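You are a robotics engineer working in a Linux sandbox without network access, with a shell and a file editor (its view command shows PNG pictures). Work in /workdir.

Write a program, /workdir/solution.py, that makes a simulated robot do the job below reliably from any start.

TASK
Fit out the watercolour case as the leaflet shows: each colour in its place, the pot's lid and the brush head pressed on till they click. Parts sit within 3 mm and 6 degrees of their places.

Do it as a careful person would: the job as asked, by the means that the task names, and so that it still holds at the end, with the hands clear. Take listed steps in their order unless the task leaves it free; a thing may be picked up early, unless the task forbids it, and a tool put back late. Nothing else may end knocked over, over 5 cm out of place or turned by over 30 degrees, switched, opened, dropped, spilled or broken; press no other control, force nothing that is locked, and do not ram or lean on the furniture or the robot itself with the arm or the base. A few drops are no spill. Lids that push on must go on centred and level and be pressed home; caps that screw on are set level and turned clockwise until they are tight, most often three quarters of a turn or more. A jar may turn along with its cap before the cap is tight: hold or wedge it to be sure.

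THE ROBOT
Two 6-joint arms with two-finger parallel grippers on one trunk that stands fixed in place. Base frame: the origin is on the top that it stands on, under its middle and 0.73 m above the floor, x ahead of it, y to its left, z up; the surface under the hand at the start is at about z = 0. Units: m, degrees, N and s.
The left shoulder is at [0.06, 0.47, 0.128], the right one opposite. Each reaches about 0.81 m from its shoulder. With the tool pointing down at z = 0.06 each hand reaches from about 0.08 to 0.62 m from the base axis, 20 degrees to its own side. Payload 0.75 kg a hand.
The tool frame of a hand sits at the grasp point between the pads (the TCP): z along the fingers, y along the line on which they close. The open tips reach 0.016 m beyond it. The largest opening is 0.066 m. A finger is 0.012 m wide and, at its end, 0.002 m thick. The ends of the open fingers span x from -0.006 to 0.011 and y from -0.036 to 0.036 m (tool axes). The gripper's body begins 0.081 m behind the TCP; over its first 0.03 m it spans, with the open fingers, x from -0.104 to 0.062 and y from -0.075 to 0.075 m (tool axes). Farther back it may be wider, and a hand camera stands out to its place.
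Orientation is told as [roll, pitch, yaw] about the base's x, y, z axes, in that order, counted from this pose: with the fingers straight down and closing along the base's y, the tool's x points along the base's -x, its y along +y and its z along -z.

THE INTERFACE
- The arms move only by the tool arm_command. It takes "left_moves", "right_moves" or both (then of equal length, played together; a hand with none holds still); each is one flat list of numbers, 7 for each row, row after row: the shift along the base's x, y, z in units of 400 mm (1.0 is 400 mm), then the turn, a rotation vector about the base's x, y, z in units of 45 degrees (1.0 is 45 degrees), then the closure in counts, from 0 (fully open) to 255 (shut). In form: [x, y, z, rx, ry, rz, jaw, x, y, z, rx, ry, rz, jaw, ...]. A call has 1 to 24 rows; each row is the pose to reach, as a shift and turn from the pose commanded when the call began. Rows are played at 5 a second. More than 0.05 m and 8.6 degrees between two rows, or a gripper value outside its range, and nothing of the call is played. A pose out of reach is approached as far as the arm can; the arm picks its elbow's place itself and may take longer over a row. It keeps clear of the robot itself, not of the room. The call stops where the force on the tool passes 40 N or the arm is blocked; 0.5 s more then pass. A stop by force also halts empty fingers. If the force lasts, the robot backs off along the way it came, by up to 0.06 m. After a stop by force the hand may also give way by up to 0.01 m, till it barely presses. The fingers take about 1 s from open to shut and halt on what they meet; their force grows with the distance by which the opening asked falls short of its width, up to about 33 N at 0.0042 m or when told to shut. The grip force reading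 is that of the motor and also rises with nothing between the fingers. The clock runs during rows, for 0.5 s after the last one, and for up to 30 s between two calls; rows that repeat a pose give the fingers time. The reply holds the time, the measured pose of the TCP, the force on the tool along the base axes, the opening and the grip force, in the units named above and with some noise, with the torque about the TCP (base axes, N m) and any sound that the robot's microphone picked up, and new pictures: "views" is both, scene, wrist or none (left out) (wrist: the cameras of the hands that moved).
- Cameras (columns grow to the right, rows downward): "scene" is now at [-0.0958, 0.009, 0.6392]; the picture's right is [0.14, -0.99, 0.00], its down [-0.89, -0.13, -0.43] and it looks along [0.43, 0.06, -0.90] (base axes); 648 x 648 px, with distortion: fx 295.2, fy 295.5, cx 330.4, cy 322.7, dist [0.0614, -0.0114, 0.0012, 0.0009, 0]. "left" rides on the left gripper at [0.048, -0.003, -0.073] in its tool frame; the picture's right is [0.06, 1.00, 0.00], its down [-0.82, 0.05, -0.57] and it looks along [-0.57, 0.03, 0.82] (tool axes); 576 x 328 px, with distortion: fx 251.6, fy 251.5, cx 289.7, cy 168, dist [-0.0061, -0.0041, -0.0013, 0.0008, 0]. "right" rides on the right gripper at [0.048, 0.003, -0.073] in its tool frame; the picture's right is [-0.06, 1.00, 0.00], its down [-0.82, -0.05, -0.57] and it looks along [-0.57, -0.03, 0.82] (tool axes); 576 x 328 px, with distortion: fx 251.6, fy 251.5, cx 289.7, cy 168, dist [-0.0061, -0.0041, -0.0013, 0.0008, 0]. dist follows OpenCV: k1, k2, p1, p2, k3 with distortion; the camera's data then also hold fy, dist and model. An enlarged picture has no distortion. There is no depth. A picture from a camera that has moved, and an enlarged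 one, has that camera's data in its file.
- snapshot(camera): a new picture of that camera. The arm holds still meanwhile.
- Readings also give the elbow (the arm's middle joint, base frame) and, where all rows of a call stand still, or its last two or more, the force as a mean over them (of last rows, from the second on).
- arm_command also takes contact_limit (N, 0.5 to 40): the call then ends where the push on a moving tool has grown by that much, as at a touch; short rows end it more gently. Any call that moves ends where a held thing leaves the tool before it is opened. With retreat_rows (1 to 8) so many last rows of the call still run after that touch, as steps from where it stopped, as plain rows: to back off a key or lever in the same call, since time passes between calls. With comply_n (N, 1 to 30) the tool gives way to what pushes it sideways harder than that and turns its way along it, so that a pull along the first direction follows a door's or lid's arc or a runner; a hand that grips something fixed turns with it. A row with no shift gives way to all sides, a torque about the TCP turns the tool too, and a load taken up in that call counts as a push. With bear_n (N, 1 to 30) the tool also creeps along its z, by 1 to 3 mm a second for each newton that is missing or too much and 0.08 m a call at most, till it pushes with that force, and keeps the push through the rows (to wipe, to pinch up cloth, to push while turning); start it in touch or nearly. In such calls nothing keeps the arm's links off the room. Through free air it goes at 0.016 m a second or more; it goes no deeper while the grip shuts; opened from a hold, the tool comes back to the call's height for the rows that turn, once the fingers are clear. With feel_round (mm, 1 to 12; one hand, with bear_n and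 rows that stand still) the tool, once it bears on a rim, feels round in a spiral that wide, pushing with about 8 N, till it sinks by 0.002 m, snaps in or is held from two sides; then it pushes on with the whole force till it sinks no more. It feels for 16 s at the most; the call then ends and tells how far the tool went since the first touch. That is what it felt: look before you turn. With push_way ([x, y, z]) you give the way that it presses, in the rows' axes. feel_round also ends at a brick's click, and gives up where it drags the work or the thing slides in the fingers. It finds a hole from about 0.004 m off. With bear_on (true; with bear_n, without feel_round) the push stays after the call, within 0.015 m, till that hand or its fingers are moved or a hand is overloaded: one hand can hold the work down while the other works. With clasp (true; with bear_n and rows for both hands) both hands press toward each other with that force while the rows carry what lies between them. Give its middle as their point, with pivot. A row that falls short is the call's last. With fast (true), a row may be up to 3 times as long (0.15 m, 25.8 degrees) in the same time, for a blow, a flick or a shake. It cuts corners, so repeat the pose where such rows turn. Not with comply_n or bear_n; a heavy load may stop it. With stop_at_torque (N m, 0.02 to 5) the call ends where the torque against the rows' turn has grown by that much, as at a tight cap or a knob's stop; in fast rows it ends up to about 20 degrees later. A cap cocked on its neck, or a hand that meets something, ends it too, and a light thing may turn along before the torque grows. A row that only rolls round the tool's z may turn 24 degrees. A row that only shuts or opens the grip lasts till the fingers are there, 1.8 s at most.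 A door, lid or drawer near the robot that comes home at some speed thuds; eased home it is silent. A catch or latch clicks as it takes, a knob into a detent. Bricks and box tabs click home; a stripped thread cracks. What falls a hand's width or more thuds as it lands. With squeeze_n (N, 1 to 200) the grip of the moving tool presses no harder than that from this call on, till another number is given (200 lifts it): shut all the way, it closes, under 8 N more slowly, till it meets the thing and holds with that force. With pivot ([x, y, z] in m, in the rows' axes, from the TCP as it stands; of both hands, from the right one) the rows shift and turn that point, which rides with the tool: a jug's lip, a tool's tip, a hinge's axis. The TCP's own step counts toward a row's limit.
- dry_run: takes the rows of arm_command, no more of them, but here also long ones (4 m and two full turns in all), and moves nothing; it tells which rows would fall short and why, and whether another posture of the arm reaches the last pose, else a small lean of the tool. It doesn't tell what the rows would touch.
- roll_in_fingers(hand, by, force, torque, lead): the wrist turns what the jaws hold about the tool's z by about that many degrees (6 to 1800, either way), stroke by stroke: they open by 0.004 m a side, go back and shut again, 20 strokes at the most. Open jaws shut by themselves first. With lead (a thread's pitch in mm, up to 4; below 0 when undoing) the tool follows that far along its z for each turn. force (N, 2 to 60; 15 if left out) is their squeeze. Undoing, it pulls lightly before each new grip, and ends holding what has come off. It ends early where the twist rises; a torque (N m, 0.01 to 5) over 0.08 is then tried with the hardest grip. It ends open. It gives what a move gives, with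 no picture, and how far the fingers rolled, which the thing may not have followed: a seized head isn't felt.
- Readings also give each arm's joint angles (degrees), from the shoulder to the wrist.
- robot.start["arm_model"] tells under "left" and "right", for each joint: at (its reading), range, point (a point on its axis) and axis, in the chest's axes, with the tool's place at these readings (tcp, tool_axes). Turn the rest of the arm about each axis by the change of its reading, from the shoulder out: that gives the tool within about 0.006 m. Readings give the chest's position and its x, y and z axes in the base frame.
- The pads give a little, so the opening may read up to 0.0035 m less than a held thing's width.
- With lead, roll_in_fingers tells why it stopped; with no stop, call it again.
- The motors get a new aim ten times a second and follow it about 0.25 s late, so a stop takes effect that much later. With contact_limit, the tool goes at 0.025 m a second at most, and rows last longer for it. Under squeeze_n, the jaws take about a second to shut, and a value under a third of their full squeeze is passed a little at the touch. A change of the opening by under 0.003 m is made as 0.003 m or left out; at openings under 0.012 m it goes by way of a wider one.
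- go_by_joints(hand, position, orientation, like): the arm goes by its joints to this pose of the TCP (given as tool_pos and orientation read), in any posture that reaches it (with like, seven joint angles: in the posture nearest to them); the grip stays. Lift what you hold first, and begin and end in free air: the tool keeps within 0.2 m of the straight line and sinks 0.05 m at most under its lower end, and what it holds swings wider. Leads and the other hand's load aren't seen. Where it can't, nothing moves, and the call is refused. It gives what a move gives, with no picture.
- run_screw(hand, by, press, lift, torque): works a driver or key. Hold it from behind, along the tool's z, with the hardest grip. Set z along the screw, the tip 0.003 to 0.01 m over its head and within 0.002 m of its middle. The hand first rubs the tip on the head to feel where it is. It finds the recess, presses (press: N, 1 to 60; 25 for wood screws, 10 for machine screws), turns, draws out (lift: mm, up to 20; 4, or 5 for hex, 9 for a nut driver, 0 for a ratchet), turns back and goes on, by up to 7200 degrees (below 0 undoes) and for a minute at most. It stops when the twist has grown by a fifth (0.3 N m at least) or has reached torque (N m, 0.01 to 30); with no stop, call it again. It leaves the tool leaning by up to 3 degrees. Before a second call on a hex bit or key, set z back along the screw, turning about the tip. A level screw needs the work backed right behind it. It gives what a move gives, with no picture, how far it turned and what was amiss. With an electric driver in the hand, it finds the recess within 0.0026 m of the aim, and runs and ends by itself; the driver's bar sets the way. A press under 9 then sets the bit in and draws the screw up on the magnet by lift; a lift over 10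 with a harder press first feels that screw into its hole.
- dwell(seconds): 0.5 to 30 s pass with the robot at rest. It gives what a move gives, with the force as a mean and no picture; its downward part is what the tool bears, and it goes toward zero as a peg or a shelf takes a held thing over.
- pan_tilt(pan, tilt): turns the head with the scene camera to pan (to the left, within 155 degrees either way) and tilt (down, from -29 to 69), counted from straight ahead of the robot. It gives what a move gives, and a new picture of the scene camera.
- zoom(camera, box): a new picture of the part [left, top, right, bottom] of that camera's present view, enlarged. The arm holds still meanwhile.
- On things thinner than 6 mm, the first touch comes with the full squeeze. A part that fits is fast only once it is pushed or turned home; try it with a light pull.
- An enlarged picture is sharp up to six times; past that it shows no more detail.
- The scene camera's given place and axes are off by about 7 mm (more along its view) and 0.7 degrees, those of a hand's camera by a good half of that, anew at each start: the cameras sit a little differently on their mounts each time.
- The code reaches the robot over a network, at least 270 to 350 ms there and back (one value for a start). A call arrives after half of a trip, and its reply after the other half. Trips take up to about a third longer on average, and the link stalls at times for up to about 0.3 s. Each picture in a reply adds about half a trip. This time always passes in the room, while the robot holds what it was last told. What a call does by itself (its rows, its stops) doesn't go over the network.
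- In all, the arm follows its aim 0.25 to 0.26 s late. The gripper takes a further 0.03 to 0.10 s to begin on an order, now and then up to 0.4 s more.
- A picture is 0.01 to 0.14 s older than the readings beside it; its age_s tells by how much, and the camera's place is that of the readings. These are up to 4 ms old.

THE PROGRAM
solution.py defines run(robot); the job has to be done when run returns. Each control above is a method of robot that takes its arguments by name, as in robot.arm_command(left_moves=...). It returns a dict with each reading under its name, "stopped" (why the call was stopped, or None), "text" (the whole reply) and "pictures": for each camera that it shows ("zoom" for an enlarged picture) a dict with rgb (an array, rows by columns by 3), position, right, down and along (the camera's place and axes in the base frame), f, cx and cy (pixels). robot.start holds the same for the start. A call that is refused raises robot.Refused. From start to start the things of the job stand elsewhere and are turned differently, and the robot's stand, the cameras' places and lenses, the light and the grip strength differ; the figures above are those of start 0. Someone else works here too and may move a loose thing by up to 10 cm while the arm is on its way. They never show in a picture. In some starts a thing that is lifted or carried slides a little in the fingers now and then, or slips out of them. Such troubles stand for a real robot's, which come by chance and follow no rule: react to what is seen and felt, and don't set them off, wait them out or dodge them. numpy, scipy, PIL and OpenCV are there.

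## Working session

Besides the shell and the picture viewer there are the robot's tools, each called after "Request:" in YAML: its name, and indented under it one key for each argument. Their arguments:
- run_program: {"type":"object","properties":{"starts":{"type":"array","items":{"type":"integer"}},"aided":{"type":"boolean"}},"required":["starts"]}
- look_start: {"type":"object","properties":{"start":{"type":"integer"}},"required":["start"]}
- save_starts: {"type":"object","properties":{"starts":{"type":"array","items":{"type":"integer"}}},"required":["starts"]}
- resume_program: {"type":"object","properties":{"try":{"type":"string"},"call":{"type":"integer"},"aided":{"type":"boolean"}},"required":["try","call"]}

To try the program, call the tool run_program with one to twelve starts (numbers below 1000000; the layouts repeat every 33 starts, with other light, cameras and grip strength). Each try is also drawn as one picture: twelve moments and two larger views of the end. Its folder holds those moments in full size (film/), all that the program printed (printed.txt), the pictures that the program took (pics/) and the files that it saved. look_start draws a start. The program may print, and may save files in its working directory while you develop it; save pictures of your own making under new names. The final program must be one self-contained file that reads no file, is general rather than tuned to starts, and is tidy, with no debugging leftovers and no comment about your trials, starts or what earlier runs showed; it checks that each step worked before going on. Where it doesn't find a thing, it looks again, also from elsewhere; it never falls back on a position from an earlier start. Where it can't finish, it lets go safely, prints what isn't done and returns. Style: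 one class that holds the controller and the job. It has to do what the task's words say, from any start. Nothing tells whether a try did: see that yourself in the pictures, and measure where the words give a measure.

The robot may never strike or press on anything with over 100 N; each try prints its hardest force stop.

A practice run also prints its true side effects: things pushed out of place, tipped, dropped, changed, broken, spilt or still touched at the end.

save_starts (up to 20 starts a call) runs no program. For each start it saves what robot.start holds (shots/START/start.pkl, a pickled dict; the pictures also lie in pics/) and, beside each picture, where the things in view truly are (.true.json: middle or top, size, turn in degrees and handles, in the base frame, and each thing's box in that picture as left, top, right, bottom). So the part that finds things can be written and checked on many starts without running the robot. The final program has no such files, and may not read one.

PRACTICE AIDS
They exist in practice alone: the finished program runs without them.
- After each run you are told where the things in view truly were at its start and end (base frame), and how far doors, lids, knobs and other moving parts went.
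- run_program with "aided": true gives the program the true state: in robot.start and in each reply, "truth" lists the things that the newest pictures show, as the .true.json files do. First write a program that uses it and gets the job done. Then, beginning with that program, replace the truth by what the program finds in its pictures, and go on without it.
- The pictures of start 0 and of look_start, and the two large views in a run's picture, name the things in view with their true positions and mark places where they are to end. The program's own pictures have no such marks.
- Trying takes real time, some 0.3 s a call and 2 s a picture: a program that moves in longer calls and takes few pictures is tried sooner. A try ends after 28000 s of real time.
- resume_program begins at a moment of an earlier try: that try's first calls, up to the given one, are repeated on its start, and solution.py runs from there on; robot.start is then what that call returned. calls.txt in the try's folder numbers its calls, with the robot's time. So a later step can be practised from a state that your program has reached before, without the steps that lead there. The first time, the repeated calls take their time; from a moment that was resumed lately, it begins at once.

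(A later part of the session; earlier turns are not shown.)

```bash
cd /workdir; cat src/g_plan.py src/h_calibrate.py src/z_run.py; cat dev/devjob.py; cat dev/l.sh; cat dev/off.py
```

```text
    # ------------------------------------------------------------ planning

    def obstacles(self, *ignored):
        """The parts and what stands fixed: table, cleats, leaflet, wall, neighbour, robot."""
        foot = self.case.pose @ shift(-self.case.pose[2, 3] * Z)
        fixed = [solid((3000, 3000, 100), shift(-50 * Z)),
                 solid((210, 40, 44), foot), solid((40, 292, 44), foot),
                 solid((12, 425, 400), foot @ shift((195, 12, 0)) @ turn(Y, 30 * DEG) @ shift(200 * Z)),
                 solid((100, 3000, 2000), foot @ shift(415 * X)),
                 solid((330, 600, 24), foot @ shift(-725 * Y)),
                 solid((290, 600, 150), foot @ shift(-755 * Y)),
                 solid((130, 130, 1400), np.eye(4), True)]
        for arm in self.arms:
            base = shift(arm.links.shoulder * [1, 1, 0])
            fixed += [solid((216, 216, 24), base, True), solid((160, 160, 340), base, True)]
        return fixed + [thing for thing in self.things if all(thing is not i for i in ignored)]

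    def strain(self, arm, tools):
        """A cost of the arm's posture at each tool pose; infinite out of reach."""
        q = self.joints(arm, tools)
        slack = np.minimum(q - POSTURE[0], POSTURE[1] - q) / DEG
        lean = angle_between(tools[..., :3, 2], -Z) / DEG
        cost = np.exp(-slack.clip(0) / 12) @ [1, 1, 5, 1, 2, 1] + (lean / 25) ** 2
        return np.where((slack.min(-1) > 0) & (lean < 65), cost, np.inf)

    def grasp_costs(self, arm, model, pose, obstacles, wanted=True):
        """For each grasp of a model at this pose, its least cost and the tool pose that has it."""
        options = self.grasps[model.name]
        tools = pose @ symmetries(model)[:, None] @ options.poses
        cost = np.where(wanted & (tools[..., 2, 2] < -0.4), options.costs, np.inf)
        for lift in (0, 30):
            open_ = np.isfinite(cost)
            if open_.any():
                cost[open_] += self.strain(arm, shift(lift * Z) @ tools[open_]) / 2
        for width in np.unique(options.widths):
            open_ = np.isfinite(cost) & (options.widths == width)
            if open_.any():
                room = clearance(tools[open_], gripper_points(width + 8), obstacles)
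                cost[open_] += np.where(room > 0.3, 3 / (room.clip(0) + 0.5), np.inf)
        return cost.min(0), tools[cost.argmin(0), np.arange(cost.shape[1])]

    def resting_poses(self, thing, near, count=200):
        """Free places where a thing can be put down, level, on the way to a point."""
        model, poses = thing.shape, []
        obstacles = [obstacle for obstacle in self.obstacles(thing, self.board)[1:]]
        hull = np.pad(model.hull, ((0, 0), (0, 1)))
        faces = [Z] if thing.pose[2, 2] > 0.4 else [Z, Z, X, Y][:3 if model.is_round else 4]
        for _ in range(12 * count):
            pose = turn(Z, self.random.uniform(0, 2 * np.pi)) @ levelled(np.eye(4), faces[len(poses) % len(faces)])
            pose[:2, 3] = self.case.pose[:2, 3] + self.random.uniform((-230, -380), (140, 380))
            points = carry(pose, model.hull)
            ground = np.r_[self.ground(points, 6), self.ground(points, -6)]
            if np.ptp(ground) < 1 and ground[0] < 20:
                pose[2, 3] = ground[0] - points[:, 2].min()
                poses.append(pose)
        poses = np.array(poses)
        room = clearance(poses, hull, obstacles)
        detour = sum(np.linalg.norm(poses[:, :3, 3] - end, axis=1) for end in (thing.pose[:3, 3], near))
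        cost = np.where(room > 10, detour / 250 + 20 / room.clip(1), np.inf)
        best = [i for i in np.argsort(cost)[:count] if np.isfinite(cost[i])]
        return poses[best], cost[best]

    def plan(self, thing, seat=None):
        """The next transfer that brings a thing to its seat, or just aside: arm, grasp and goal."""
        model, obstacles, plans = thing.shape, self.obstacles(thing), []
        picks = ends = [self.grasp_costs(arm, model, thing.pose, obstacles) for arm in self.arms]

        def consider(side, puts, extra, final):
            cost = picks[side][0] + puts[0] + extra
            best = cost.argmin()
            grasp = inverse(thing.pose) @ picks[side][1][best]
            plans.append(SimpleNamespace(
                cost=cost[best], arm=self.arms[side], grasp=grasp, final=final,
                width=self.grasps[model.name].widths[best], goal=puts[1][best] @ inverse(grasp)))

        if seat is not None:
            ends = [self.grasp_costs(arm, model, seat, obstacles) for arm in self.arms]
            for side in (0, 1):
                consider(side, ends[side], 0, True)
        if all(plan.cost > 10 for plan in plans):
            for pose, detour in zip(*self.resting_poses(thing, (thing.pose if seat is None else seat)[:3, 3])):
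                puts = [self.grasp_costs(arm, model, pose, obstacles,
                                         np.isfinite(np.minimum(pick[0], end[0])))
                        for arm, pick, end in zip(self.arms, picks, ends)]
                onward = min(25 + 10 * (1 - pose[2, 2]),
                             *[(put[0] + end[0]).min() for put, end in zip(puts, ends)])
                for side in (0, 1):
                    consider(side, puts[side], 2 + detour + onward, False)
        best = min(plans, key=lambda plan: plan.cost)
        return best if np.isfinite(best.cost) else None

    def plan_rest(self, arm):
        """A free spot nearby where the arm can put down what it holds."""
        poses, costs = self.resting_poses(arm.held, arm.held.pose[:3, 3])
        tools = poses @ arm.grasp
        room = clearance(tools, gripper_points(arm.opening + 9), self.obstacles(arm.held))
        return poses[np.argmin(costs + self.strain(arm, tools).clip(0, 99) + 30 * (1 - room).clip(0))]

    # ------------------------------------------------------------ calibrating

    def viewpoints(self, arm, target, distance):
        """Tool poses from which the hand camera looks down on a point, the easiest first."""
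        tools = all_pairs(turn(Z, DEG * np.arange(0, 360, 20)) @ DOWN, turn(Y, DEG * np.arange(-30, 31, 15)))
        in_view = carry(tools @ arm.mount, distance * unit(np.array([[0, -0.3, 1.0]])))[:, 0]
        tools = shift(target - in_view) @ tools
        cost = self.strain(arm, tools)
        cost[clearance(tools, gripper_points(FULL_OPENING), self.obstacles()) < 25] = np.inf
        return tools[[i for i in np.argsort(cost) if np.isfinite(cost[i])]]

    def calibrate_mount(self, arm):
        """Finds how the hand camera sits relative to the fingertips."""
        corners = grid([0], (-45, 45), (30, -25))
        view = self.hand_view(arm, carry(self.tool(arm), corners))
        view.pose, view.free[:] = arm.mount, 1
        fingers = SimpleNamespace(shape=finger_shape(arm.opening), pose=np.eye(4))
        fingers.pose = matches(view, fingers, 9, depths=np.arange(-12, 13, 2))[0]
        fit(view, [(fingers, leeway(4, 0.3))], reaches=(6, 5, 4, 3, 2, 2))
        arm.mount = inverse(fingers.pose) @ arm.mount
        return fingers.match

    def calibrate(self, arm):
        """Fits the arm's joint offsets and base to sightings of the case from unlike postures."""
        targets = carry(self.case.pose, grid((-50, 50), (-70, 70), [11]))
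        tools = np.vstack([self.viewpoints(arm, target, distance)[:14]
                           for target in targets for distance in (215, 260)])
        postures, sightings = self.joints(arm, tools) * [3, 2, 2, 1, 1, 0.7], []
        novelty = -self.strain(arm, tools)

        def misfits(x):
            arm.offsets, arm.base = x[:6], nudged(shift(arm.links.shoulder), x[6:]) @ shift(-arm.links.shoulder)
            errors = [gap(self.tool(arm, q), tool) * np.repeat([1, 200], 3) for q, tool in sightings]
            return np.r_[np.ravel(errors), x / np.repeat([3 * DEG, 12, 1.2 * DEG], (6, 3, 3))]

        x = np.zeros(12)
            chosen = novelty.argmax()
            distances = np.linalg.norm(postures - postures[chosen], axis=1)
            novelty = np.minimum(novelty, distances) if tried else distances
            self.travel(arm, tools[chosen])
            if not tried:
                self.calibrate_mount(arm)
            view = self.hand_view(arm, carry(self.case.pose, CASE.hull))
            seen = SimpleNamespace(shape=CASE, pose=self.case.pose)
            rough = len(sightings) < 3
            doubt = 1 if rough else 0.35
            seen.pose = matches(view, seen, 45 * doubt, doubt * grid(*[(-3, 0, 3)] * 2, range(-8, 9, 2)),
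                                doubt * np.arange(-14, 15, 7))[0]
            fit(view, [(seen, leeway(15, 5))], reaches=(8, 6, 5, 4, 3, 2, 2))
            if seen.match > 0.45:
                view.pose = self.case.pose @ inverse(seen.pose) @ view.pose
                self.balance(view, arm.name)
                sightings.append((arm.q, view.pose @ inverse(arm.mount)))
                x = least_squares(misfits, x, loss="soft_l1", x_scale="jac").x
                misfits(x)
            if len(sightings) == 7:
                return
        raise RuntimeError("the %s hand's camera doesn't show the case" % arm.name)

def run(robot):
    Job(robot).run()
import pickle,copy,time,os
from main import *
import main
np.set_printoptions(precision=2,suppress=True,linewidth=200)
def short(p):return gap(p,np.eye(4))/np.repeat([1,DEG],3)
def dg(a,b):return gap(a,b)/np.repeat([1,DEG],3)
MODELS={m.name:m for m in(*PARTS,CASE,BOARD)}
def draw(v,things,others=(),sc=1):
    im=cv2.resize(np.ascontiguousarray(np.clip(v.rgb,0,255).astype(np.uint8)[...,::-1]),None,fx=sc,fy=sc,interpolation=cv2.INTER_CUBIC)
    for t in things:
        e=visible_edges(v,t,others);off,st=seek_edges(v,e,2);tol=0.6+0.12*pixels_per_mm(v,t.pose[:3,3])
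        for p,w,o,s in zip(e.pixels,e.weights,off,st):
            f=np.exp(-.5*(o/tol)**2)*np.sqrt(s*s/(s*s+9))
            cv2.circle(im,tuple(int(x) for x in np.round(((p+.5)*sc-.5)*16)),int(8+16*w),(0,int(255*f),int(255*(1-f))),-1,cv2.LINE_AA,4)
    return im
class Counter:
    def __init__(s,robot,n=0):s.r=robot;s.n=n;s.start=robot.start;s.Refused=robot.Refused;s.keys=set(robot.start);s.hook=None
    def __getattr__(s,name):
        f=getattr(s.r,name)
        def call(**k):
            s.n+=1;r=f(**k)
            if s.hook:s.hook(name,r)
            return r
        return call
class Pk(pickle.Pickler):
    def persistent_id(s,o):
        if isinstance(o,SimpleNamespace):
            if hasattr(o,'hull'):return o.name
            if hasattr(o,'smooth'):return 'view'
class Un(pickle.Unpickler):
    def persistent_load(s,i):return MODELS.get(i)
class Dev(Job):
    def save(s):
        Pk(open(f'dbg/state{s.robot.n}.pk','wb')).dump({k:v for k,v in vars(s).items() if k not in('robot','out','pics','reply','grasps','truth','troubles') and not callable(v)});s.log('state',s.robot.n)
    @classmethod
    def resume(cls,robot,run,n):
        import glob
        s=cls.__new__(cls);vars(s).update(Un(open(glob.glob(f'/workdir/runs/{run}*/dbg/state{n}.pk')[0],'rb')).load())
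        s.robot=Counter(robot,n);s.robot.hook=s.hook;s.out=open('log.txt','w');s.pics=[];s.t0=time.time();os.makedirs('dbg',exist_ok=True);s.grasps={m.name:grasps(m) for m in PARTS};s.prepare=lambda:None;s.nt=0;s.troubles=(RuntimeError,ValueError,robot.Refused);s.clicks=0
        s.places=[p for p in s.places]
        for p,f in zip(s.places,leaflet(s.case)):vars(p).update({k:v for k,v in vars(f).items() if k not in('thing','base')})
        return s
    def hook(s,name,r):
        if r.get('heard'):s.log('HEARD',r['heard'])
    def go(s,f=None):
        try:(f or s.run)()
        except Exception as e:
            import traceback;s.log('EXC',traceback.format_exc()[-700:] if not isinstance(e,KeyError) else e)
        finally:s.dump()
    def __init__(s,robot):
        s.t0=time.time();s.pics=[];s.tag='';s.out=open('log.txt','w');s.n=0;s.t=0;s.truth=robot.start.get('truth',[]);os.makedirs('dbg',exist_ok=True);robot=Counter(robot);robot.hook=s.hook;super().__init__(robot)
    def log(s,*a):print(s.n,'%.0fs'%s.t,*[('%.2f'%x if isinstance(x,float) else x) for x in a],file=s.out,flush=True)
    def read(s,arm,reply):
        super().read(arm,reply);s.t=reply.get('t',0);s.reply=reply
        if reply.get('stopped'):s.log('STOPPED',reply['stopped'])
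    def show(s,label,things,v=None,others=None):
        im=draw(v or s.view,things,s.things if others is None else others);cv2.putText(im,f'{s.n} {label}',(4,14),0,.5,(0,255,255));cv2.imwrite(f'dbg/{s.n:03d}_{label.split()[0]}.png',im)
    def hand_view(s,arm,points):
        v=s.view=super().hand_view(arm,points);s.n+=1
        s.keep(dict(n=s.n,casts=s.casts,drift=arm.drift,placed={p.name:[i for i,t in enumerate(s.things) if t is p.thing] for p in s.places if p.thing},camera=arm.name,rgb=v.rgb.astype(np.uint8),f=v.f,centre=v.centre,pose=v.pose,tag=s.tag,opening=arm.opening,tool=s.tool(arm),q=arm.q,free=np.packbits(v.free),held=arm.held and arm.held.shape.name,grasp=arm.grasp,things=[(t.shape.name,t.pose.copy()) for t in s.things]))
        return v
    def keep(s,d):pickle.dump(d,open(f'dbg/{s.n:03d}.pkl','wb'))
    def survey(s):
        super().survey();s.log('survey',[(t.shape.name,round(float(t.score),2)) for t in s.things if hasattr(t,'score') and t.score<.66],'missing',[m.name for m in PARTS if s.missing(m)])
    def inspect(s,point,distance=210):
        if not s.sweep and not any(s.missing(p.shape) for p in s.places if p.name in s.only):return
        n=len(s.things);super().inspect(point,distance);s.log('inspect',point,[(t.shape.name,round(float(t.score),2),t.pose[:3,3],t.pose[2,2].round(2)) for t in s.things[n:]]);s.show('inspect',s.things[n:])
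    def plan(s,thing,seat=None):
        p=super().plan(thing,seat)
        if p:s.log('== plan',s.tag,p.arm.name,'final' if p.final else 'stage',float(p.cost),'lean',(angle_between(np.array([(thing.pose@p.grasp)[:3,2],(p.goal@p.grasp)[:3,2]]),-Z)/DEG).round(),thing.pose[:3,3].round(),p.goal[:3,3].round())
        return p
    only=None;sweep=True
    def advance(s,place):
        if s.only and place.name not in s.only:return
        s.tag=place.name;s.save();return super().advance(place)
    def refind(s,arm,thing):
        b=thing.pose
        try:super().refind(arm,thing)
        finally:s.log('refind',float(thing.score),dg(thing.pose,b).round(1));s.show('refind %.2f'%thing.score,[thing])
    def take(s,thing,plan):
        try:super().take(thing,plan)
        finally:s.log('took',plan.arm.opening,float(plan.width))
    def measure_grasp(s,arm):
        b=inverse(arm.grasp)
        try:super().measure_grasp(arm)
        finally:s.log('  grasp',float(arm.held.match),dg(inverse(arm.grasp),b));s.show('grasp',[arm.held],others=())
    def register(s,arm,place):
        b=arm.drift;bp=place.base.thing.pose;super().register(arm,place);base=place.base.thing;T=s.tool(arm)
        s.log('  reg',float(s.case.match),float(base.match),dg(T,inverse(arm.drift)@T),*(['base',dg(base.pose,bp)[[0,1,5]]] if base is not s.case else []))
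        s.show('register',[s.case]+[base]*(base is not s.case)+[arm.held]*bool(arm.held))
    def lower(s,arm,goal,height):
        s.goal=goal;a=dg(s.tool(arm)@inverse(arm.grasp),goal);r=super().lower(arm,goal,height)
        s.log('  lower',float(height),a[[0,1,2,5]],'->',dg(s.tool(arm)@inverse(arm.grasp),goal),'f',arm.force.round());return r
    def play(s,arm,aims,**k):
        q0,a0=arm.q,arm.aim
        try:return super().play(arm,aims,**k)
        finally:
            if s.pressing:s.log('    p',dg(s.tool(arm)@inverse(arm.grasp),s.goal).round(1),arm.force.round())
            r=s.reply;s.pics.append(dict(arm=arm.name,q0=q0,a0=a0,aim=aims[-1],q=arm.q,bias=arm.bias,anchored=arm.anchored,f=r[arm.name+'_contact_force'],mf=r.get(arm.name+'_mean force'),m=r[arm.name+'_moment'],held=bool(arm.held),k=k,t=s.t,stopped=r['stopped'],rows=len(aims)))
    def move(s,arm,path,pace=40,free=True):
        s.before=s.tool(arm),arm.q;s.moves=getattr(s,'moves',0)+1;super().move(arm,path,pace,free)
    def plunge(s,arm,goal,place):
        depth=place.depth;s.goal=goal;s.moves=0;super().plunge(arm,goal,place);T,q=s.before;h=(T@inverse(arm.grasp)-goal)[2,3];r=s.has_entered(arm,goal,place);F=shift(-place.shape.half[2]*Z)
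        s.cross=s.tool(arm,s.swung(arm,q,depth-h))@inverse(arm.grasp)
        s.log('  plunge',r,s.moves,'h %.1f'%(h-depth),dg(s.cross@F,shift(depth*Z)@goal@F)[[0,1,3,4,5]].round(1),'->',dg(s.tool(arm)@inverse(arm.grasp)@F,goal@F)[:3].round(1),'f',arm.force.round());return r
    def rub(s,arm,goal,radius):
        super().rub(arm,goal,radius);s.goal=goal;F=shift(-arm.held.shape.half[2]*Z);s.log('  rub',radius,dg(s.tool(arm)@inverse(arm.grasp)@F,s.goal@F).round(1),'f',arm.force.round())
    def press(s,arm,goal,most):
        s.goal=goal;s.pressing=True
        try:r=super().press(arm,goal,most)
        finally:s.pressing=False
    pressing=False
    def let_go(s,arm):
        super().let_go(arm)
    def note(s,trouble):
        s.log('TROUBLE',trouble);s.nt=getattr(s,'nt',0)+1
        if isinstance(trouble,ValueError):
            import traceback;s.log(traceback.format_exc()[-600:])
        if s.nt>getattr(s,'limit',6):raise KeyError('too many troubles')
    def sits(s,view,thing,place,slack=1.0):
        r=super().sits(view,thing,place,slack);t=s.seen;o=np.argsort(-t.paints)[:2]
        s.log('CHECK' if slack==1 else 'REVIEW',place.name,bool(r),float(t.match),dg(nearest_twin(t.shape,t.pose,s.seat(place)),s.seat(place)).round(1),*([list(PAINTS)[o[0]],list(PAINTS)[o[1]],t.paints[o]] if len(o)>1 else []))
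        if slack!=1:s.n+=1
        s.show('check',[t],view,[o for o in s.things if o is not thing]);return r
    def dump(s):
        s.log('END real %.0f cpu %.0f'%(time.time()-s.t0,time.process_time()),[p.name for p in s.places if not p.thing and (not s.only or p.name in s.only)])
        pickle.dump(dict(start=s.robot.start,pics=s.pics,case=s.case.pose,scene=s.scene_pose,board=s.board.pose,casts=s.casts,arms=[{k:v for k,v in vars(a).items() if k!='held'} for a in s.arms]),open('log.pkl','wb'))
#!/bin/bash
# l.sh RUN [grep pattern] [width]
grep -E "${2:-.}" /workdir/runs/$1*/log.txt -h | grep -v -E "KEYS|${4:-zzzz}" | sed 's/  */ /g; s/\[ /[/g; s/ \]/]/g; s/stopped in row [0-9]* //; s/; the commanded pose.*//; s/\. / /g; s/\.\]/]/g' | cut -c1-${3:-130} | head -${5:-90}
import sys,glob,os
os.environ['OMP_NUM_THREADS']=os.environ['OPENBLAS_NUM_THREADS']='1'
sys.path.insert(0,'/workdir');sys.path.insert(0,'/workdir/dev')
from devjob import *
from plot import sheet
def rundir(run):return sorted(glob.glob('/workdir/runs/'+run+'*'))[0]
def load(run,n):
    """An offline job, frozen at hand view n."""
    p=pickle.load(open(f'{rundir(run)}/dbg/{n:03d}.pkl','rb'))
    J=Job.__new__(Job);J.things=[SimpleNamespace(shape=MODELS[m],pose=q) for m,q in p['things']]
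    J.board,J.case=J.things[:2];J.places=leaflet(J.case);J.casts=p['casts'];J.grasps={m.name:grasps(m) for m in PARTS} if 0 else None
    for pl in J.places:
        if 'placed' in p:
            if p['placed'].get(pl.name):pl.thing=J.things[p['placed'][pl.name][0]]
        elif pl.base.thing:
            pl.thing=next((t for t in J.things if t.shape is pl.shape and np.linalg.norm((t.pose-J.seat(pl))[:3,3])<1.5),None)
    v=make_view(dict(rgb=p['rgb'],f=p['f'],cx=p['centre'][0],cy=p['centre'][1]),p['pose'])
    v.free=np.unpackbits(p['free'])[:v.free.size].reshape(v.free.shape).copy()
    J.p=p;J.view=v;J.look_at=lambda *a,**k:J.balance(v,p['camera']);J.tool=lambda arm,q=None:arm.drift@inverse(p.get('drift',np.eye(4)))@p['tool']
    J.arm=SimpleNamespace(name=p['camera'],opening=p['opening'],grasp=p['grasp'],drift=p.get('drift',np.eye(4)),held=None)
    if p['held']:
        c=[t for t in J.things if t.shape.name==p['held'] and all(t is not pl.thing for pl in J.places)]
        J.arm.held=min(c,key=lambda t:np.linalg.norm((t.pose-p['tool'])[:3,3]))
    return J
def nearest(J,name=None):
    T=J.p['tool'];c=[t for t in J.things[2:] if name in(None,t.shape.name)]
    return min(c,key=lambda t:np.linalg.norm((inverse(T)@t.pose)[:3,3]*[1,1,.1]))
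def numbers(run,kind):return sorted(int(os.path.basename(f)[:-len(kind)-5]) for f in glob.glob(f'{rundir(run)}/dbg/*_{kind}.png'))
```

```bash
cd /workdir; for s in 0 3; do echo "--- $s"; dev/l.sh 029_start$s 'TROUB|EXC|STOP|HEARD|survey|plan|inspect|REVIEW.*False|CHECK.*False|END' 170; done
```

```text
--- 0
17 161s inspect [186.66 -236.97 26.31] []
18 170s inspect [190.25 -160.15 20.61] []
19 188s inspect [551.18 428.12 10.03] []
20 206s inspect [187.63 -210.18 25] []
21 223s inspect [538.1 265.23 15.15] []
22 239s inspect [477.64 -332.92 18.62] []
23 256s inspect [539.13 186.39 15.35] []
24 275s inspect [184.87 -268.32 29.93] []
25 294s inspect [535.03 231.35 18.73] []
25 294s survey [('stand', 0.54), ('pan', 0.61)] missing ['pot', 'pan']
25 294s == plan far carrier right stage 10.90 lean [15 15] [523 -71 19] [169 -24 6]
27 357s == plan far carrier left final 2.07 lean [0 0] [169 -24 6] [430 124 39]
34 420s == plan near carrier right final 9.13 lean [37 30] [194 -217 14] [370 124 39]
41 489s == plan yellow left final 3.00 lean [7 8] [223 208 19] [430 59 47]
48 549s == plan orange left final 4.02 lean [0 0] [187 288 7] [430 85 47]
55 612s == plan red left final 2.80 lean [0 0] [311 354 19] [430 110 47]
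62 670s == plan pink left final 2.45 lean [0 0] [406 524 7] [430 137 47]
69 725s == plan purple left final 2.28 lean [0 0] [219 95 19] [430 163 47]
76 780s == plan blue left final 3.14 lean [0 0] [270 461 19] [430 189 47]
83 831s == plan teal left final 2.58 lean [0 0] [237 277 19] [370 189 47]
92 901s == plan green left final 2.68 lean [0 0] [557 383 7] [370 164 47]
99 953s == plan beige left final 2.57 lean [0 0] [331 460 19] [370 138 47]
106 1005s == plan brown left final 3.05 lean [18 15] [476 507 14] [369 112 47]
107 1016s TROUBLE the pan is not where it was
108 1060s inspect [476.2 506.69 13.9] [('pan', 0.62, array([469.86, 519.47, 10.93]), np.float64(0.02))]
109 1067s inspect [356.36 58.65 52.12] []
110 1073s inspect [356.43 84.6 52.01] []
111 1079s inspect [361.22 109.74 52] []
112 1085s inspect [218.84 83 29.5] []
113 1090s inspect [202.49 105.34 13.07] []
114 1097s inspect [394.54 99.75 51.59] []
115 1103s inspect [396.88 62.85 50.7] []
116 1113s inspect [187.51 468.91 7.03] []
116 1113s survey [('stand', 0.54), ('handle', 0.66), ('pan', 0.62)] missing ['pan']
117 1124s inspect [194.54 530.19 14.95] []
118 1130s inspect [324.54 529.91 14.96] []
119 1135s inspect [444.54 529.65 14.98] []
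120 1141s inspect [564.54 529.39 14.99] []
121 1147s inspect [194.28 410.19 14.96] []
122 1152s inspect [324.28 409.91 14.97] []
123 1157s inspect [444.28 409.65 14.99] []
124 1162s inspect [564.28 409.39 15] []
125 1168s inspect [194.02 290.19 14.97] []
126 1173s inspect [324.02 289.91 14.98] []
127 1179s inspect [444.02 289.65 14.99] []
128 1185s inspect [564.02 289.39 15.01] []
129 1192s inspect [193.76 170.19 14.97] []
130 1198s inspect [323.76 169.91 14.99] []
131 1203s inspect [443.76 169.65 15] []
132 1215s inspect [563.76 169.39 15.01] []
133 1228s inspect [193.5 50.19 14.98] []
134 1235s inspect [323.5 49.91 15] []
135 1240s inspect [443.5 49.65 15.01] []
136 1252s inspect [563.5 49.39 15.02] []
137 1268s inspect [193.24 -69.81 14.99] []
138 1272s inspect [323.24 -70.09 15.01] []
139 1278s inspect [443.24 -70.35 15.02] []
140 1284s inspect [563.24 -70.61 15.03] []
141 1292s inspect [192.98 -189.81 15] []
142 1296s inspect [322.98 -190.09 15.01] []
143 1302s inspect [442.98 -190.35 15.03] []
144 1307s inspect [562.98 -190.61 15.04] []
145 1314s inspect [192.72 -309.8 15.01] []
146 1320s inspect [322.72 -310.09 15.02] []
147 1326s inspect [442.72 -310.35 15.03] []
148 1332s inspect [562.72 -310.61 15.05] []
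148 1332s TROUBLE the grey is not to be found
149 1379s inspect [469.86 519.47 10.93] []
150 1386s inspect [356.38 58.69 52.09] []
151 1393s inspect [356.4 84.61 52.03] []
152 1401s inspect [361.54 109.98 51.97] []
153 1410s inspect [471.77 519.34 10.04] []
154 1418s inspect [201.51 182.23 15.56] []
155 1425s inspect [201.47 100.52 15.23] []
156 1431s inspect [218.85 83 29.49] []
157 1438s inspect [396.79 56.47 51.1] []
158 1445s inspect [394.7 99.51 51.34] []
159 1452s inspect [397.59 73.27 49.96] []
159 1452s survey [('stand', 0.54)] missing ['pan']
159 1452s == plan black left final 2.56 lean [0 0] [400 460 19] [369 60 47]
160 1461s TROUBLE the pan is not where it was
161 1510s inspect [399.68 460.1 18.98] []
162 1516s inspect [356.34 58.77 52.11] []
163 1522s inspect [356.41 84.6 52.02] []
164 1530s inspect [361.18 109.7 51.99] []
165 1539s inspect [471.78 519.37 10.03] [('pan', 0.6, array([469.95, 519.33, 10.99]), np.float64(0.02))]
166 1546s inspect [218.84 83 29.49] []
167 1552s inspect [200.68 99.7 16.9] []
168 1558s inspect [396.07 113.95 52.09] []
169 1565s inspect [396.81 62.59 50.79] []
--- 3
16 115s survey [('stand', 0.49), ('handle', 0.58)] missing []
16 115s == plan far carrier right stage 10.82 lean [7 8] [409 -235 19] [157 -61 6]
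18 183s == plan far carrier left final 2.90 lean [8 8] [158 -60 6] [420 70 39]
25 242s == plan near carrier right final 5.40 lean [10 15] [537 -270 16] [360 69 39]
26 270s STOPPED (right hand): the held thing left the tool
26 270s TROUBLE (right hand): the held thing left the tool
26 282s survey [('stand', 0.5), ('handle', 0.59)] missing []
26 282s == plan near carrier right final 5.38 lean [9 15] [536 -271 16] [360 69 39]
33 371s == plan yellow left final 4.07 lean [15 15] [506 97 19] [420 5 47]
40 432s == plan orange left final 3.37 lean [8 8] [335 353 19] [420 31 47]
47 502s == plan red left final 2.96 lean [7 8] [203 211 19] [420 56 47]
54 557s == plan pink left final 2.93 lean [7 8] [260 307 19] [420 83 47]
61 605s == plan purple left final 2.79 lean [8 8] [219 260 19] [420 109 47]
68 653s == plan blue left final 2.47 lean [8 8] [543 351 7] [420 135 47]
75 704s == plan teal left final 3.81 lean [0 0] [217 440 19] [359 134 47]
82 764s == plan green left final 6.59 lean [23 22] [162 336 7] [359 109 47]
105 1030s == plan beige left final 2.46 lean [8 7] [488 202 19] [359 82 47]
112 1072s == plan brown left final 8.41 lean [30 30] [547 275 7] [360 56 47]
119 1133s == plan grey left final 2.52 lean [7 8] [363 212 19] [359 30 47]
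126 1183s == plan black left final 3.02 lean [8 7] [269 227 19] [360 4 47]
133 1232s CHECK black False 0.77 [0.2 0.6 0.1 1.2 -0 -0.7] grey black [0.99 0.4]
133 1232s == plan black left final 3.78 lean [7 7] [359 5 48] [360 4 47]
136 1237s CHECK black False 0.75 [0.1 0.4 -0.2 0.4 0 -0.8] grey black [0.97 0.36]
142 1273s CHECK black False 0.73 [0.4 0.3 -0.2 1.3 -0.3 0.3] grey beige [0.99 0.32]
142 1273s == plan black left final 4.12 lean [7 8] [359 5 47] [360 4 47]
145 1278s CHECK black False 0.77 [0.3 0.3 -0.3 0.5 -0 0.2] grey black [0.97 0.35]
151 1319s CHECK black False 0.79 [-0.4 1.1 0 0.3 0.2 0.1] grey black [0.99 0.48]
151 1319s == plan black left final 3.88 lean [7 7] [358 6 47] [359 5 47]
154 1323s CHECK black False 0.77 [-0.3 1.2 0.1 0.9 0.3 0.4] grey beige [0.99 0.34]
162 1376s CHECK black False 0.73 [0.3 1.3 -0.1 0.3 -0.1 -0.1] grey black [0.98 0.44]
162 1376s == plan black left final 3.85 lean [7 7] [359 5 47] [360 4 47]
163 1380s == plan black left final 4.08 lean [7 7] [362 32 51] [360 4 47]
190 1757s TROUBLE the black doesn't go in
191 1790s survey [('stand', 0.51), ('handle', 0.63)] missing []
191 1790s == plan black left final 4.11 lean [7 8] [360 3 47] [361 4 47]
194 1823s == plan dish left final 1.50 lean [1 0] [213 -4 21] [301 119 40]
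195 1845s STOPPED (left hand): the held thing left the tool
195 1845s TROUBLE (left hand): the held thing left the tool
195 1857s survey [('stand', 0.51), ('handle', 0.63)] missing []
195 1857s == plan dish left final 1.51 lean [1 0] [216 -7 21] [301 119 40]
202 1932s == plan block right final 4.99 lean [33 15] [183 -288 18] [302 43 41]
209 1998s == plan pot right final 2.15 lean [15 15] [343 -212 36] [413 -61 49]
216 2042s == plan lid right final 2.33 lean [7 8] [213 -185 18] [413 -61 71]
225 2143s HEARD snap
227 2151s == plan brush handle right final 2.04 lean [22 22] [338 -339 52] [318 -62 61]
228 2163s == plan brush handle right final 2.04 lean [22 22] [332 -332 52] [318 -62 61]
237 2251s == plan brush head right final 3.40 lean [23 22] [254 -337 41] [318 -62 119]
238 2261s == plan brush head right final 3.32 lean [22 22] [251 -331 41] [318 -62 119]
243 2308s HEARD snap
260 2323s REVIEW block False 0.55 [2.2 2.4 1.4 1.1 -0.1 -4.8]
261 2323s REVIEW pot False 0.24 [3.9 -0.8 3.6 0.1 0.2 0]
265 2323s == plan block left final 2.23 lean [0 0] [302 43 41] [302 43 41]
268 2341s CHECK block False 0.60 [0.7 -1.6 3.9 0.8 0.4 0.9]
274 2376s == plan pot right final 3.08 lean [15 15] [413 -61 49] [413 -61 49]
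275 2388s TROUBLE the pot is not where it was
276 2419s inspect [413.02 -60.84 49.27] []
277 2437s inspect [163.42 65.29 23.76] []
278 2444s inspect [202.19 51.63 35.75] []
278 2444s survey [('block', 0.63)] missing ['pot']
279 2463s inspect [168.04 -360.24 14.99] []
280 2469s inspect [298.04 -359.31 15.01] []
281 2475s inspect [418.03 -358.46 15.04] []
282 2481s inspect [538.03 -357.6 15.06] []
283 2489s inspect [167.18 -240.25 14.98] []
284 2493s inspect [297.18 -239.32 15] []
285 2498s inspect [417.17 -238.46 15.03] []
286 2503s inspect [537.17 -237.6 15.06] []
287 2511s inspect [166.32 -120.25 14.97] []
288 2516s inspect [296.32 -119.32 15] []
289 2522s inspect [416.32 -118.46 15.02] []
290 2528s inspect [536.31 -117.6 15.05] []
291 2545s inspect [165.46 -0.25 14.96] []
292 2562s inspect [295.46 0.68 14.99] []
293 2569s inspect [415.46 1.53 15.01] []
294 2582s inspect [535.46 2.39 15.04] []
295 2597s inspect [164.61 119.74 14.95] []
296 2604s inspect [294.6 120.67 14.98] []
297 2612s inspect [414.6 121.53 15] []
298 2620s inspect [534.6 122.39 15.03] []
299 2629s inspect [163.75 239.74 14.94] []
300 2634s inspect [293.75 240.67 14.97] []
301 2641s inspect [413.74 241.53 15] []
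302 2648s inspect [533.74 242.39 15.02] []
303 2656s inspect [162.89 359.74 14.93] []
304 2661s inspect [292.89 360.67 14.96] []
305 2666s inspect [412.88 361.53 14.99] []
306 2671s inspect [532.88 362.38 15.01] []
307 2678s inspect [162.03 479.73 14.93] []
308 2684s inspect [292.03 480.66 14.95] []
309 2689s inspect [412.03 481.52 14.98] []
```

```bash
cd /workdir/dev; cat s.py; ls ../runs/029_start0*/ ; python s.py 029_start0 3 0.9 107_ 108_ 160_ 161_ 165_ 149_
```

```text
import sys,glob,cv2,os
sys.path.insert(0,'/workdir/dev')
from plot import sheet
run=sorted(glob.glob('/workdir/runs/'+sys.argv[1]+'*'))[0];F=[]
for a in sys.argv[4:]:F+=sorted(glob.glob(f'{run}/dbg/*{a}*.png'))
sc=float(sys.argv[3]);print([os.path.basename(f) for f in F])
sheet([cv2.resize(cv2.imread(f),None,fx=sc,fy=sc,interpolation=cv2.INTER_AREA) for f in F],int(sys.argv[2]))
calls.txt
dbg
film
film.png
log.pkl
log.txt
pics
printed.txt
solution.py
['107_refind.png', '108_inspect.png', '160_refind.png', '161_inspect.png', '165_inspect.png', '149_inspect.png']
```

View /tmp/a.png

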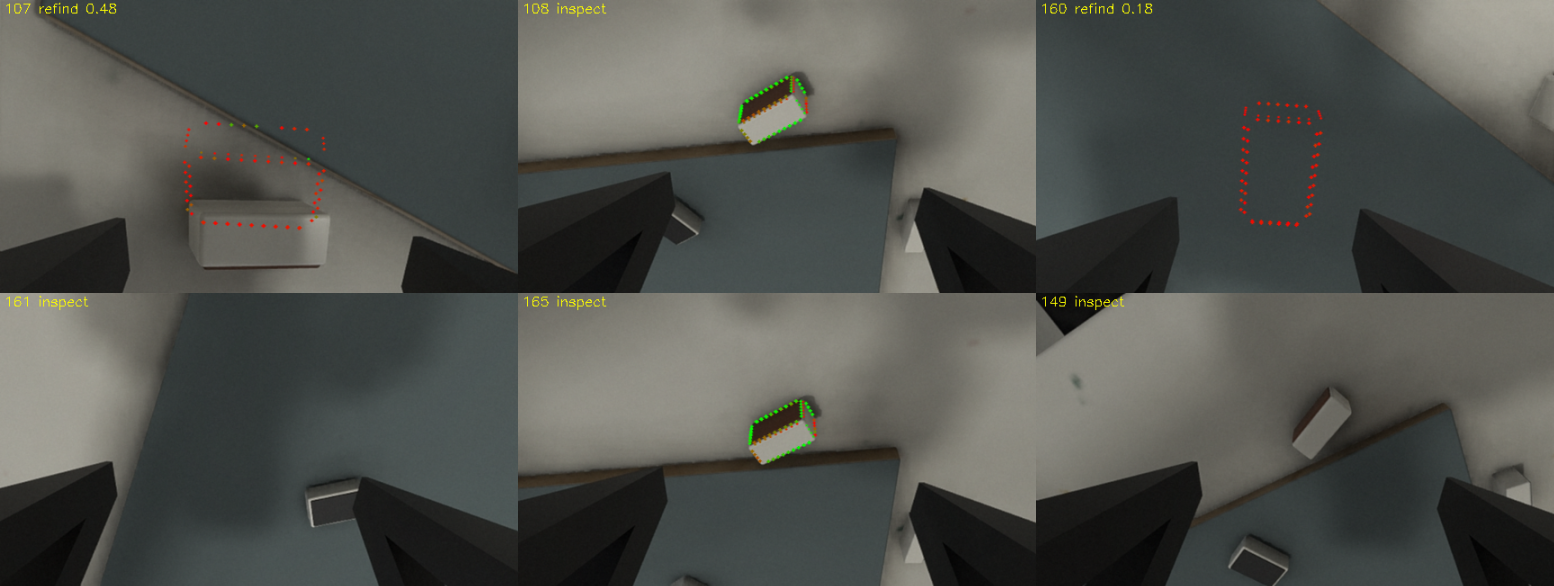

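```bash
cd /workdir; cat runs/029_start0*/printed.txt | tail -5; ls runs/029_start0*/pics | head -8; ls runs/029_start0*/pics | wc -l; dev/l.sh 029_start0 'TROUB|EXC|STOP|HEARD|survey|plan|END' 170 | tail -12; for s in 1 6 8; do echo "--- $s"; dev/l.sh 029_start$s 'TROUB|EXC|STOP|HEARD|survey|REVIEW.*False|CHECK.*False|END' 170; done; dev/l.sh 029_start3 'TROUB|EXC|STOP|HEARD|survey|plan|END' 170 | tail -8
```

```text
000_left.json
000_left.png
000_right.json
000_right.png
000_scene.json
000_scene.png
003_scene.json
003_scene.png
540
169 1565s survey [('stand', 0.55), ('handle', 0.66), ('pan', 0.6)] missing ['pan']
169 1565s == plan brown left final 10.62 lean [36 53] [470 519 11] [369 112 47]
170 1582s TROUBLE the pan is not where it was
180 1693s survey [('stand', 0.54)] missing ['pan']
187 1735s == plan grey left final 2.91 lean [0 0] [385 385 19] [369 86 47]
194 1778s == plan black left final 2.56 lean [7 7] [384 385 19] [369 59 47]
195 1786s TROUBLE the pan is not where it was
205 1889s survey [('stand', 0.56), ('pot', 0.66)] missing ['pan']
208 1910s == plan brown left final 10.66 lean [37 52] [470 518 11] [369 111 47]
209 1927s TROUBLE the pan is not where it was
209 1927s EXC 'too many troubles'
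209 1927s END real 1273 cpu 377 ['brown', 'black', 'dish', 'block', 'pot', 'lid', 'brush handle', 'brush head']
--- 1
16 110s survey [('stand', 0.56), ('pan', 0.65), ('pan', 0.64)] missing []
32 288s CHECK near carrier False 0.77 [0.5 3.6 2.2 1.4 -0.1 -0]
39 339s CHECK near carrier False 0.73 [0.1 -1.4 2.5 -1.4 0.1 0.2]
42 343s CHECK near carrier False 0.77 [-0 -1.4 2.3 -1.6 -0 0.2]
160 1168s HEARD snap
174 1289s HEARD snap
196 1304s END real 939 cpu 67 []
--- 6
16 120s survey [('stand', 0.55), ('pan', 0.66), ('pan', 0.65), ('pan', 0.64)] missing []
48 487s TROUBLE the pan is not where it was
48 496s survey [('stand', 0.56), ('pan', 0.65), ('pan', 0.63)] missing []
177 1626s HEARD snap
193 1765s HEARD snap
215 1780s END real 1396 cpu 116 []
--- 8
16 127s survey [('stand', 0.52), ('handle', 0.6), ('pan', 0.64), ('pan', 0.61)] missing []
87 836s CHECK purple False 0.81 [-0.3 4 -0.3 0.1 0.5 -0.3] purple grey [0.97 0.13]
167 1448s CHECK block False 0.74 [-0.4 -1.9 4.9 -1.4 0.1 -0.3]
170 1453s CHECK block False 0.70 [-0.5 -2.3 4.3 -1.4 0.3 -0.4]
188 1610s HEARD snap
202 1731s HEARD snap
224 1747s END real 1308 cpu 79 []
274 2376s == plan pot right final 3.08 lean [15 15] [413 -61 49] [413 -61 49]
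275 2388s TROUBLE the pot is not where it was
278 2444s survey [('block', 0.63)] missing ['pot']
310 2694s TROUBLE the pot is not to be found
312 2730s survey [('block', 0.63)] missing ['pot']
344 2983s TROUBLE the pot is not to be found
344 2983s EXC 'too many troubles'
344 2983s END real 2371 cpu 318 ['pot']
```

```bash
cd /workdir; dev/l.sh 029_start3 '.' 150 zzz 2000 | awk '$1>=82 && $1<=105' | head -70
```

```text
82 764s CHECK teal True 0.84 [-0.1 0.4 0.8 0.6 0.5 -0.4] teal grey [0.8 0.09]
82 764s state 388
82 764s == plan green left final 6.59 lean [23 22] [162 336 7] [359 109 47]
83 771s refind 0.70 [-1.6 -0.9 -0.4 -0 -0 0.3]
83 785s took 29.60 31.00
84 789s grasp 0.79 [-0.18 0.12 -1.09 -0.18 -0.07 0.14]
85 789s reg 0.51 0.69 [2.11 2.04 -1.1 0.15 0.18 0.02] base [-0.16 -0.06 0.03]
86 792s grasp 0.84 [0.15 -0.02 -0.04 -0.09 0.93 0.05]
87 792s reg 0.52 0.57 [1.74 1.88 -1 0.17 0.21 0.04] base [0.03 -0.71 0.02]
87 804s plunge False 7 h 4.6 [-0.2 0.8 0.4 -0.2 -0] -> [0.4 0.1 4.7] f [-1 3 5]
87 809s rub 2 [-0.6 -0.9 4.3 -0.3 -0.1 0.1] f [-2 0 6]
87 814s rub 2.80 [-0.5 -1.2 4.3 -0.2 -0.2 0.2] f [-1 0 5]
88 814s grasp 0.81 [-0.01 0 -0 0 -0 -0.05]
89 814s reg 0.52 0.69 [1.74 1.93 -0.86 0.28 0.26 0.06] base [-0.01 0.82 0.08]
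89 822s plunge False 4 h 4.8 [-0.4 -0.3 -0.2 0.1 -0.2] -> [0.7 -0.9 4.4] f [-1 2 4]
89 827s rub 2 [-0.6 -0 4.3 -0.1 0.1 0.4] f [-1 2 5]
89 832s rub 2.80 [-0.6 -0.6 4.4 -0 -0.1 0] f [1 0 5]
89 836s rub 3.60 [-1 -1.1 4.4 -0.1 -0.2 -0.1] f [1 -2 6]
89 841s rub 4.40 [-1.2 -0.8 4.4 -0 -0.1 -0.1] f [-0 1 5]
90 841s grasp 0.84 [0 -0.01 -0.01 -0.03 -0.03 -0.01]
91 841s reg 0.52 0.67 [1.71 1.98 -0.79 0.33 0.25 0.07] base [0.87 -0.96 0.01]
91 849s plunge False 4 h 4.2 [0.3 -0.3 -0 -0.7 0.3] -> [0.9 -1.1 4.4] f [-3 2 3]
91 854s rub 2 [-1.5 -0.1 3.9 -0.2 0.3 -0] f [-1 2 7]
91 859s rub 2.80 [-1.7 -0.2 4.1 -0.1 0 -0] f [-1 0 5]
91 864s rub 3.60 [-1.7 -0.3 4.1 -0.1 -0 -0.2] f [-2 2 7]
91 868s rub 4.40 [-1.3 -0.1 4.1 -0.1 -0 -0.2] f [-1 1 6]
92 868s grasp 0.84 [0.01 -0.01 -0.05 0.05 0 -0.02]
93 868s reg 0.53 0.68 [1.69 2.04 -1.01 0.34 0.27 0.07] base [-0.06 -0.01 -0.03]
93 876s plunge False 4 h 4.6 [-0.1 0.1 -0.2 -0.3 0.1] -> [-0.2 -1.3 4.2] f [0 1 4]
93 881s rub 2 [-2.1 0.1 4.1 0 0.3 -0.1] f [0 -1 8]
93 886s rub 2.80 [-1.5 0.3 4 0 0.1 0] f [2 -1 6]
93 891s rub 3.60 [-1 0.1 4 -0.1 -0.1 -0.1] f [2 -1 7]
93 896s rub 4.40 [-1.2 0.1 4 -0.1 -0.1 -0.1] f [-0 0 6]
94 896s grasp 0.83 [-0.02 -0 0.03 0.05 0.09 0]
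95 896s reg 0.53 0.68 [1.69 2.13 -0.93 0.36 0.27 0.08] base [0.05 0 -0.02]
95 908s plunge False 7 h 4.4 [-0.2 -0.2 -0.4 -0.6 -0.1] -> [-0.1 -1.5 4.3] f [-5 3 4]
95 913s rub 2 [-1.7 0.1 4 -0.2 0.3 0.1] f [1 -2 8]
95 918s rub 2.80 [-1.8 0.2 4 -0.1 0.2 0.1] f [-0 -1 5]
95 922s rub 3.60 [-1.9 0.1 4 0.1 0.1 -0.1] f [-3 2 5]
95 927s rub 4.40 [-1.4 0.2 4.2 0.1 -0.2 -0.1] f [-1 0 6]
96 927s grasp 0.84 [-0.01 0.01 -0.03 -0.03 0.04 -0.04]
97 927s reg 0.52 0.67 [1.45 2.15 -0.9 0.37 0.27 0.05] base [0.01 -0.04 0.05]
97 934s plunge False 3 h 5.0 [0.2 -0.2 -0.3 -0.5 0.4] -> [0.1 -0.8 4.2] f [-2 1 5]
97 939s rub 2 [-1.5 0.1 4.2 -0.1 0.1 -0.1] f [0 1 5]
97 944s rub 2.80 [-1.9 0.1 4.2 -0.1 0.2 -0] f [0 0 5]
97 948s rub 3.60 [-0.6 -0.2 4.2 -0 -0.1 -0.1] f [-1 1 7]
97 953s rub 4.40 [-1.7 0 4.1 0.2 -0 -0.2] f [-0 -1 5]
98 953s grasp 0.84 [0.01 0.01 -0.02 -0.01 0.09 -0.05]
99 953s reg 0.52 0.67 [1.48 2.07 -1.06 0.38 0.25 0.06] base [-0 0.02 -0.01]
99 964s plunge False 6 h 4.7 [0.4 0.1 0 -0.5 -0] -> [0.4 -0.9 4.3] f [-2 1 4]
99 969s rub 2 [-1.5 0 3.8 -0.2 0.2 -0.2] f [1 -1 8]
99 974s rub 2.80 [-1.1 0 3.9 -0.2 0.1 -0] f [1 -0 8]
99 979s rub 3.60 [-1.2 -0 3.9 -0 -0 -0.1] f [1 -1 6]
99 984s rub 4.40 [-1.6 -0 3.9 -0 -0.1 -0.3] f [-2 2 5]
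100 984s grasp 0.83 [-0.01 0.05 0.01 -0 0.07 -0.02]
101 984s reg 0.52 0.68 [1.38 2.04 -1.05 0.38 0.25 0.08] base [-0.03 0.03 -0.02]
101 990s plunge False 3 h 5.3 [0.4 -0.3 -0.2 -0.5 0.2] -> [0.3 -1.6 4.1] f [-0 -0 4]
101 995s rub 2 [-0.7 -0.2 4.2 -0.1 0.2 0] f [0 -0 6]
101 1000s rub 2.80 [-0.9 -0.2 4.2 -0.2 0.1 -0] f [1 -2 5]
101 1005s rub 3.60 [-1.8 -0 4.2 0.1 0.1 -0.3] f [-1 0 5]
101 1010s rub 4.40 [-1.4 0.2 4.3 -0 0.1 -0.2] f [1 0 6]
102 1010s grasp 0.82 [0.06 0.01 -0.02 -0.06 0.49 -0.03]
103 1010s reg 0.53 0.67 [1.3 2.21 -1.23 0.36 0.26 0.07] base [-0.09 0.01 -0.08]
103 1016s plunge False 3 h 5.2 [0.5 -0.1 -0.8 -0.5 -0.1] -> [0.2 -0.8 3.9] f [-3 3 4]
103 1021s rub 2 [-0.2 2.4 1.2 0.4 0.4 0] f [-3 3 4]
103 1023s lower -2.50 [-0.15 2.31 1.17 0.01] -> [0.49 0.67 1.09 -0.12 0.2 -0.24] f [-1 2 10]
104 1030s reg 0.52 0.74 [1.3 2.08 -0.94 0.31 0.22 0.13] base [-0.44 0.03 -0.18]
105 1030s CHECK green True 0.85 [-0.2 -0.1 -0.1 -0 0 0.1] green grey [0.86 0.08]
105 1030s state 500
105 1030s == plan beige left final 2.46 lean [8 7] [488 202 19] [359 82 47]
```

```bash
cd /workdir; dev/l.sh 029_start3 'CHECK (grey|black|brown|beige)|refind' 150 zzz 2000 | awk '$1>=105 && $1<=165' | head -30; cd dev; python s.py 029_start3 3 0.8 120_ 126_check 127_ 133_check 164_ 192_
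```

```text
106 1039s refind 0.91 [0.3 1.1 0.3 -0.9 -0 -0.5]
112 1072s CHECK beige True 0.73 [0.4 0.5 0.2 -1.8 0.2 -0.1] beige grey [1 0.28]
113 1082s refind 0.89 [-2.7 -0.6 0.2 -0.3 0.1 0.6]
119 1133s CHECK brown True 0.87 [-0.2 -0.1 -0.1 -0.4 0.1 -0.2] beige brown [0.99 0.79]
120 1145s refind 0.89 [1.7 -0.9 0.2 -0.9 1 0.2]
126 1183s CHECK grey True 0.75 [0.3 0.7 -0.1 -0.1 -0.3 0.1] grey beige [1 0.24]
127 1190s refind 0.90 [1.8 -2.9 0.4 0.1 0.5 0.3]
133 1232s CHECK black False 0.77 [0.2 0.6 0.1 1.2 -0 -0.7] grey black [0.99 0.4]
134 1237s refind 0.69 [3.4 0.7 1.8 0.1 -0.1 -0.6]
136 1237s CHECK black False 0.75 [0.1 0.4 -0.2 0.4 0 -0.8] grey black [0.97 0.36]
142 1273s CHECK black False 0.73 [0.4 0.3 -0.2 1.3 -0.3 0.3] grey beige [0.99 0.32]
143 1278s refind 0.72 [3.1 1.5 3.1 0.4 0.1 -0.1]
145 1278s CHECK black False 0.77 [0.3 0.3 -0.3 0.5 -0 0.2] grey black [0.97 0.35]
151 1319s CHECK black False 0.79 [-0.4 1.1 0 0.3 0.2 0.1] grey black [0.99 0.48]
152 1323s refind 0.80 [3.4 -0 0.1 0.5 -0 0.2]
154 1323s CHECK black False 0.77 [-0.3 1.2 0.1 0.9 0.3 0.4] grey beige [0.99 0.34]
162 1376s CHECK black False 0.73 [0.3 1.3 -0.1 0.3 -0.1 -0.1] grey black [0.98 0.44]
163 1380s refind 0.66 [2.7 26.9 3.5 -0.5 0.2 0.1]
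164 1385s refind 0.74 [-0.2 -0.2 0.1 -1.2 -0 -0.3]
['120_refind.png', '126_check.png', '127_refind.png', '133_check.png', '164_refind.png', '192_refind.png']
```

View /tmp/a.png

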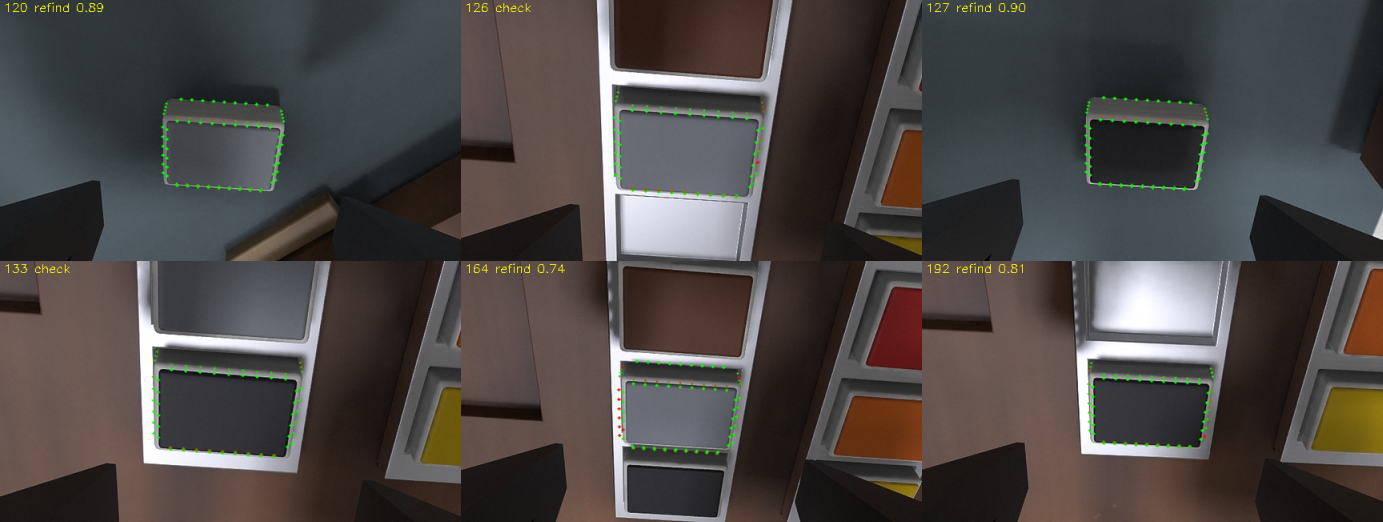

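```bash
cd /workdir/dev; python s.py 029_start0 3 0.8 119_insp 120_insp 124_insp 019_insp 170_ref 209_ref; ls ../shots | tr '\n' ' '; ls ../runs | tail -30 | tr '\n' ' '; du -sh ../runs; df -h /workdir | tail -1
```

```text
['119_inspect.png', '120_inspect.png', '124_inspect.png', '019_inspect.png', '170_refind.png', '209_refind.png']
0 1 10 11 2 3 4 5 6 7 8 9 016_start1 017_start1 018_start1 019_start1 019_start2 019_start3 020_start1 021_start1 022_start1 023_start1 024_start1 024_start3 024_start5 025_start1 025_start3 025_start4 026_start1 026_start3 026_start4 026_start6 027_start4 028_start2 028_start3 028_start4 028_start7 029_start0 029_start1 029_start3 029_start6 029_start8 4.6G	../runs
/dev/vda        252G  6.4G   75G   8% /
```

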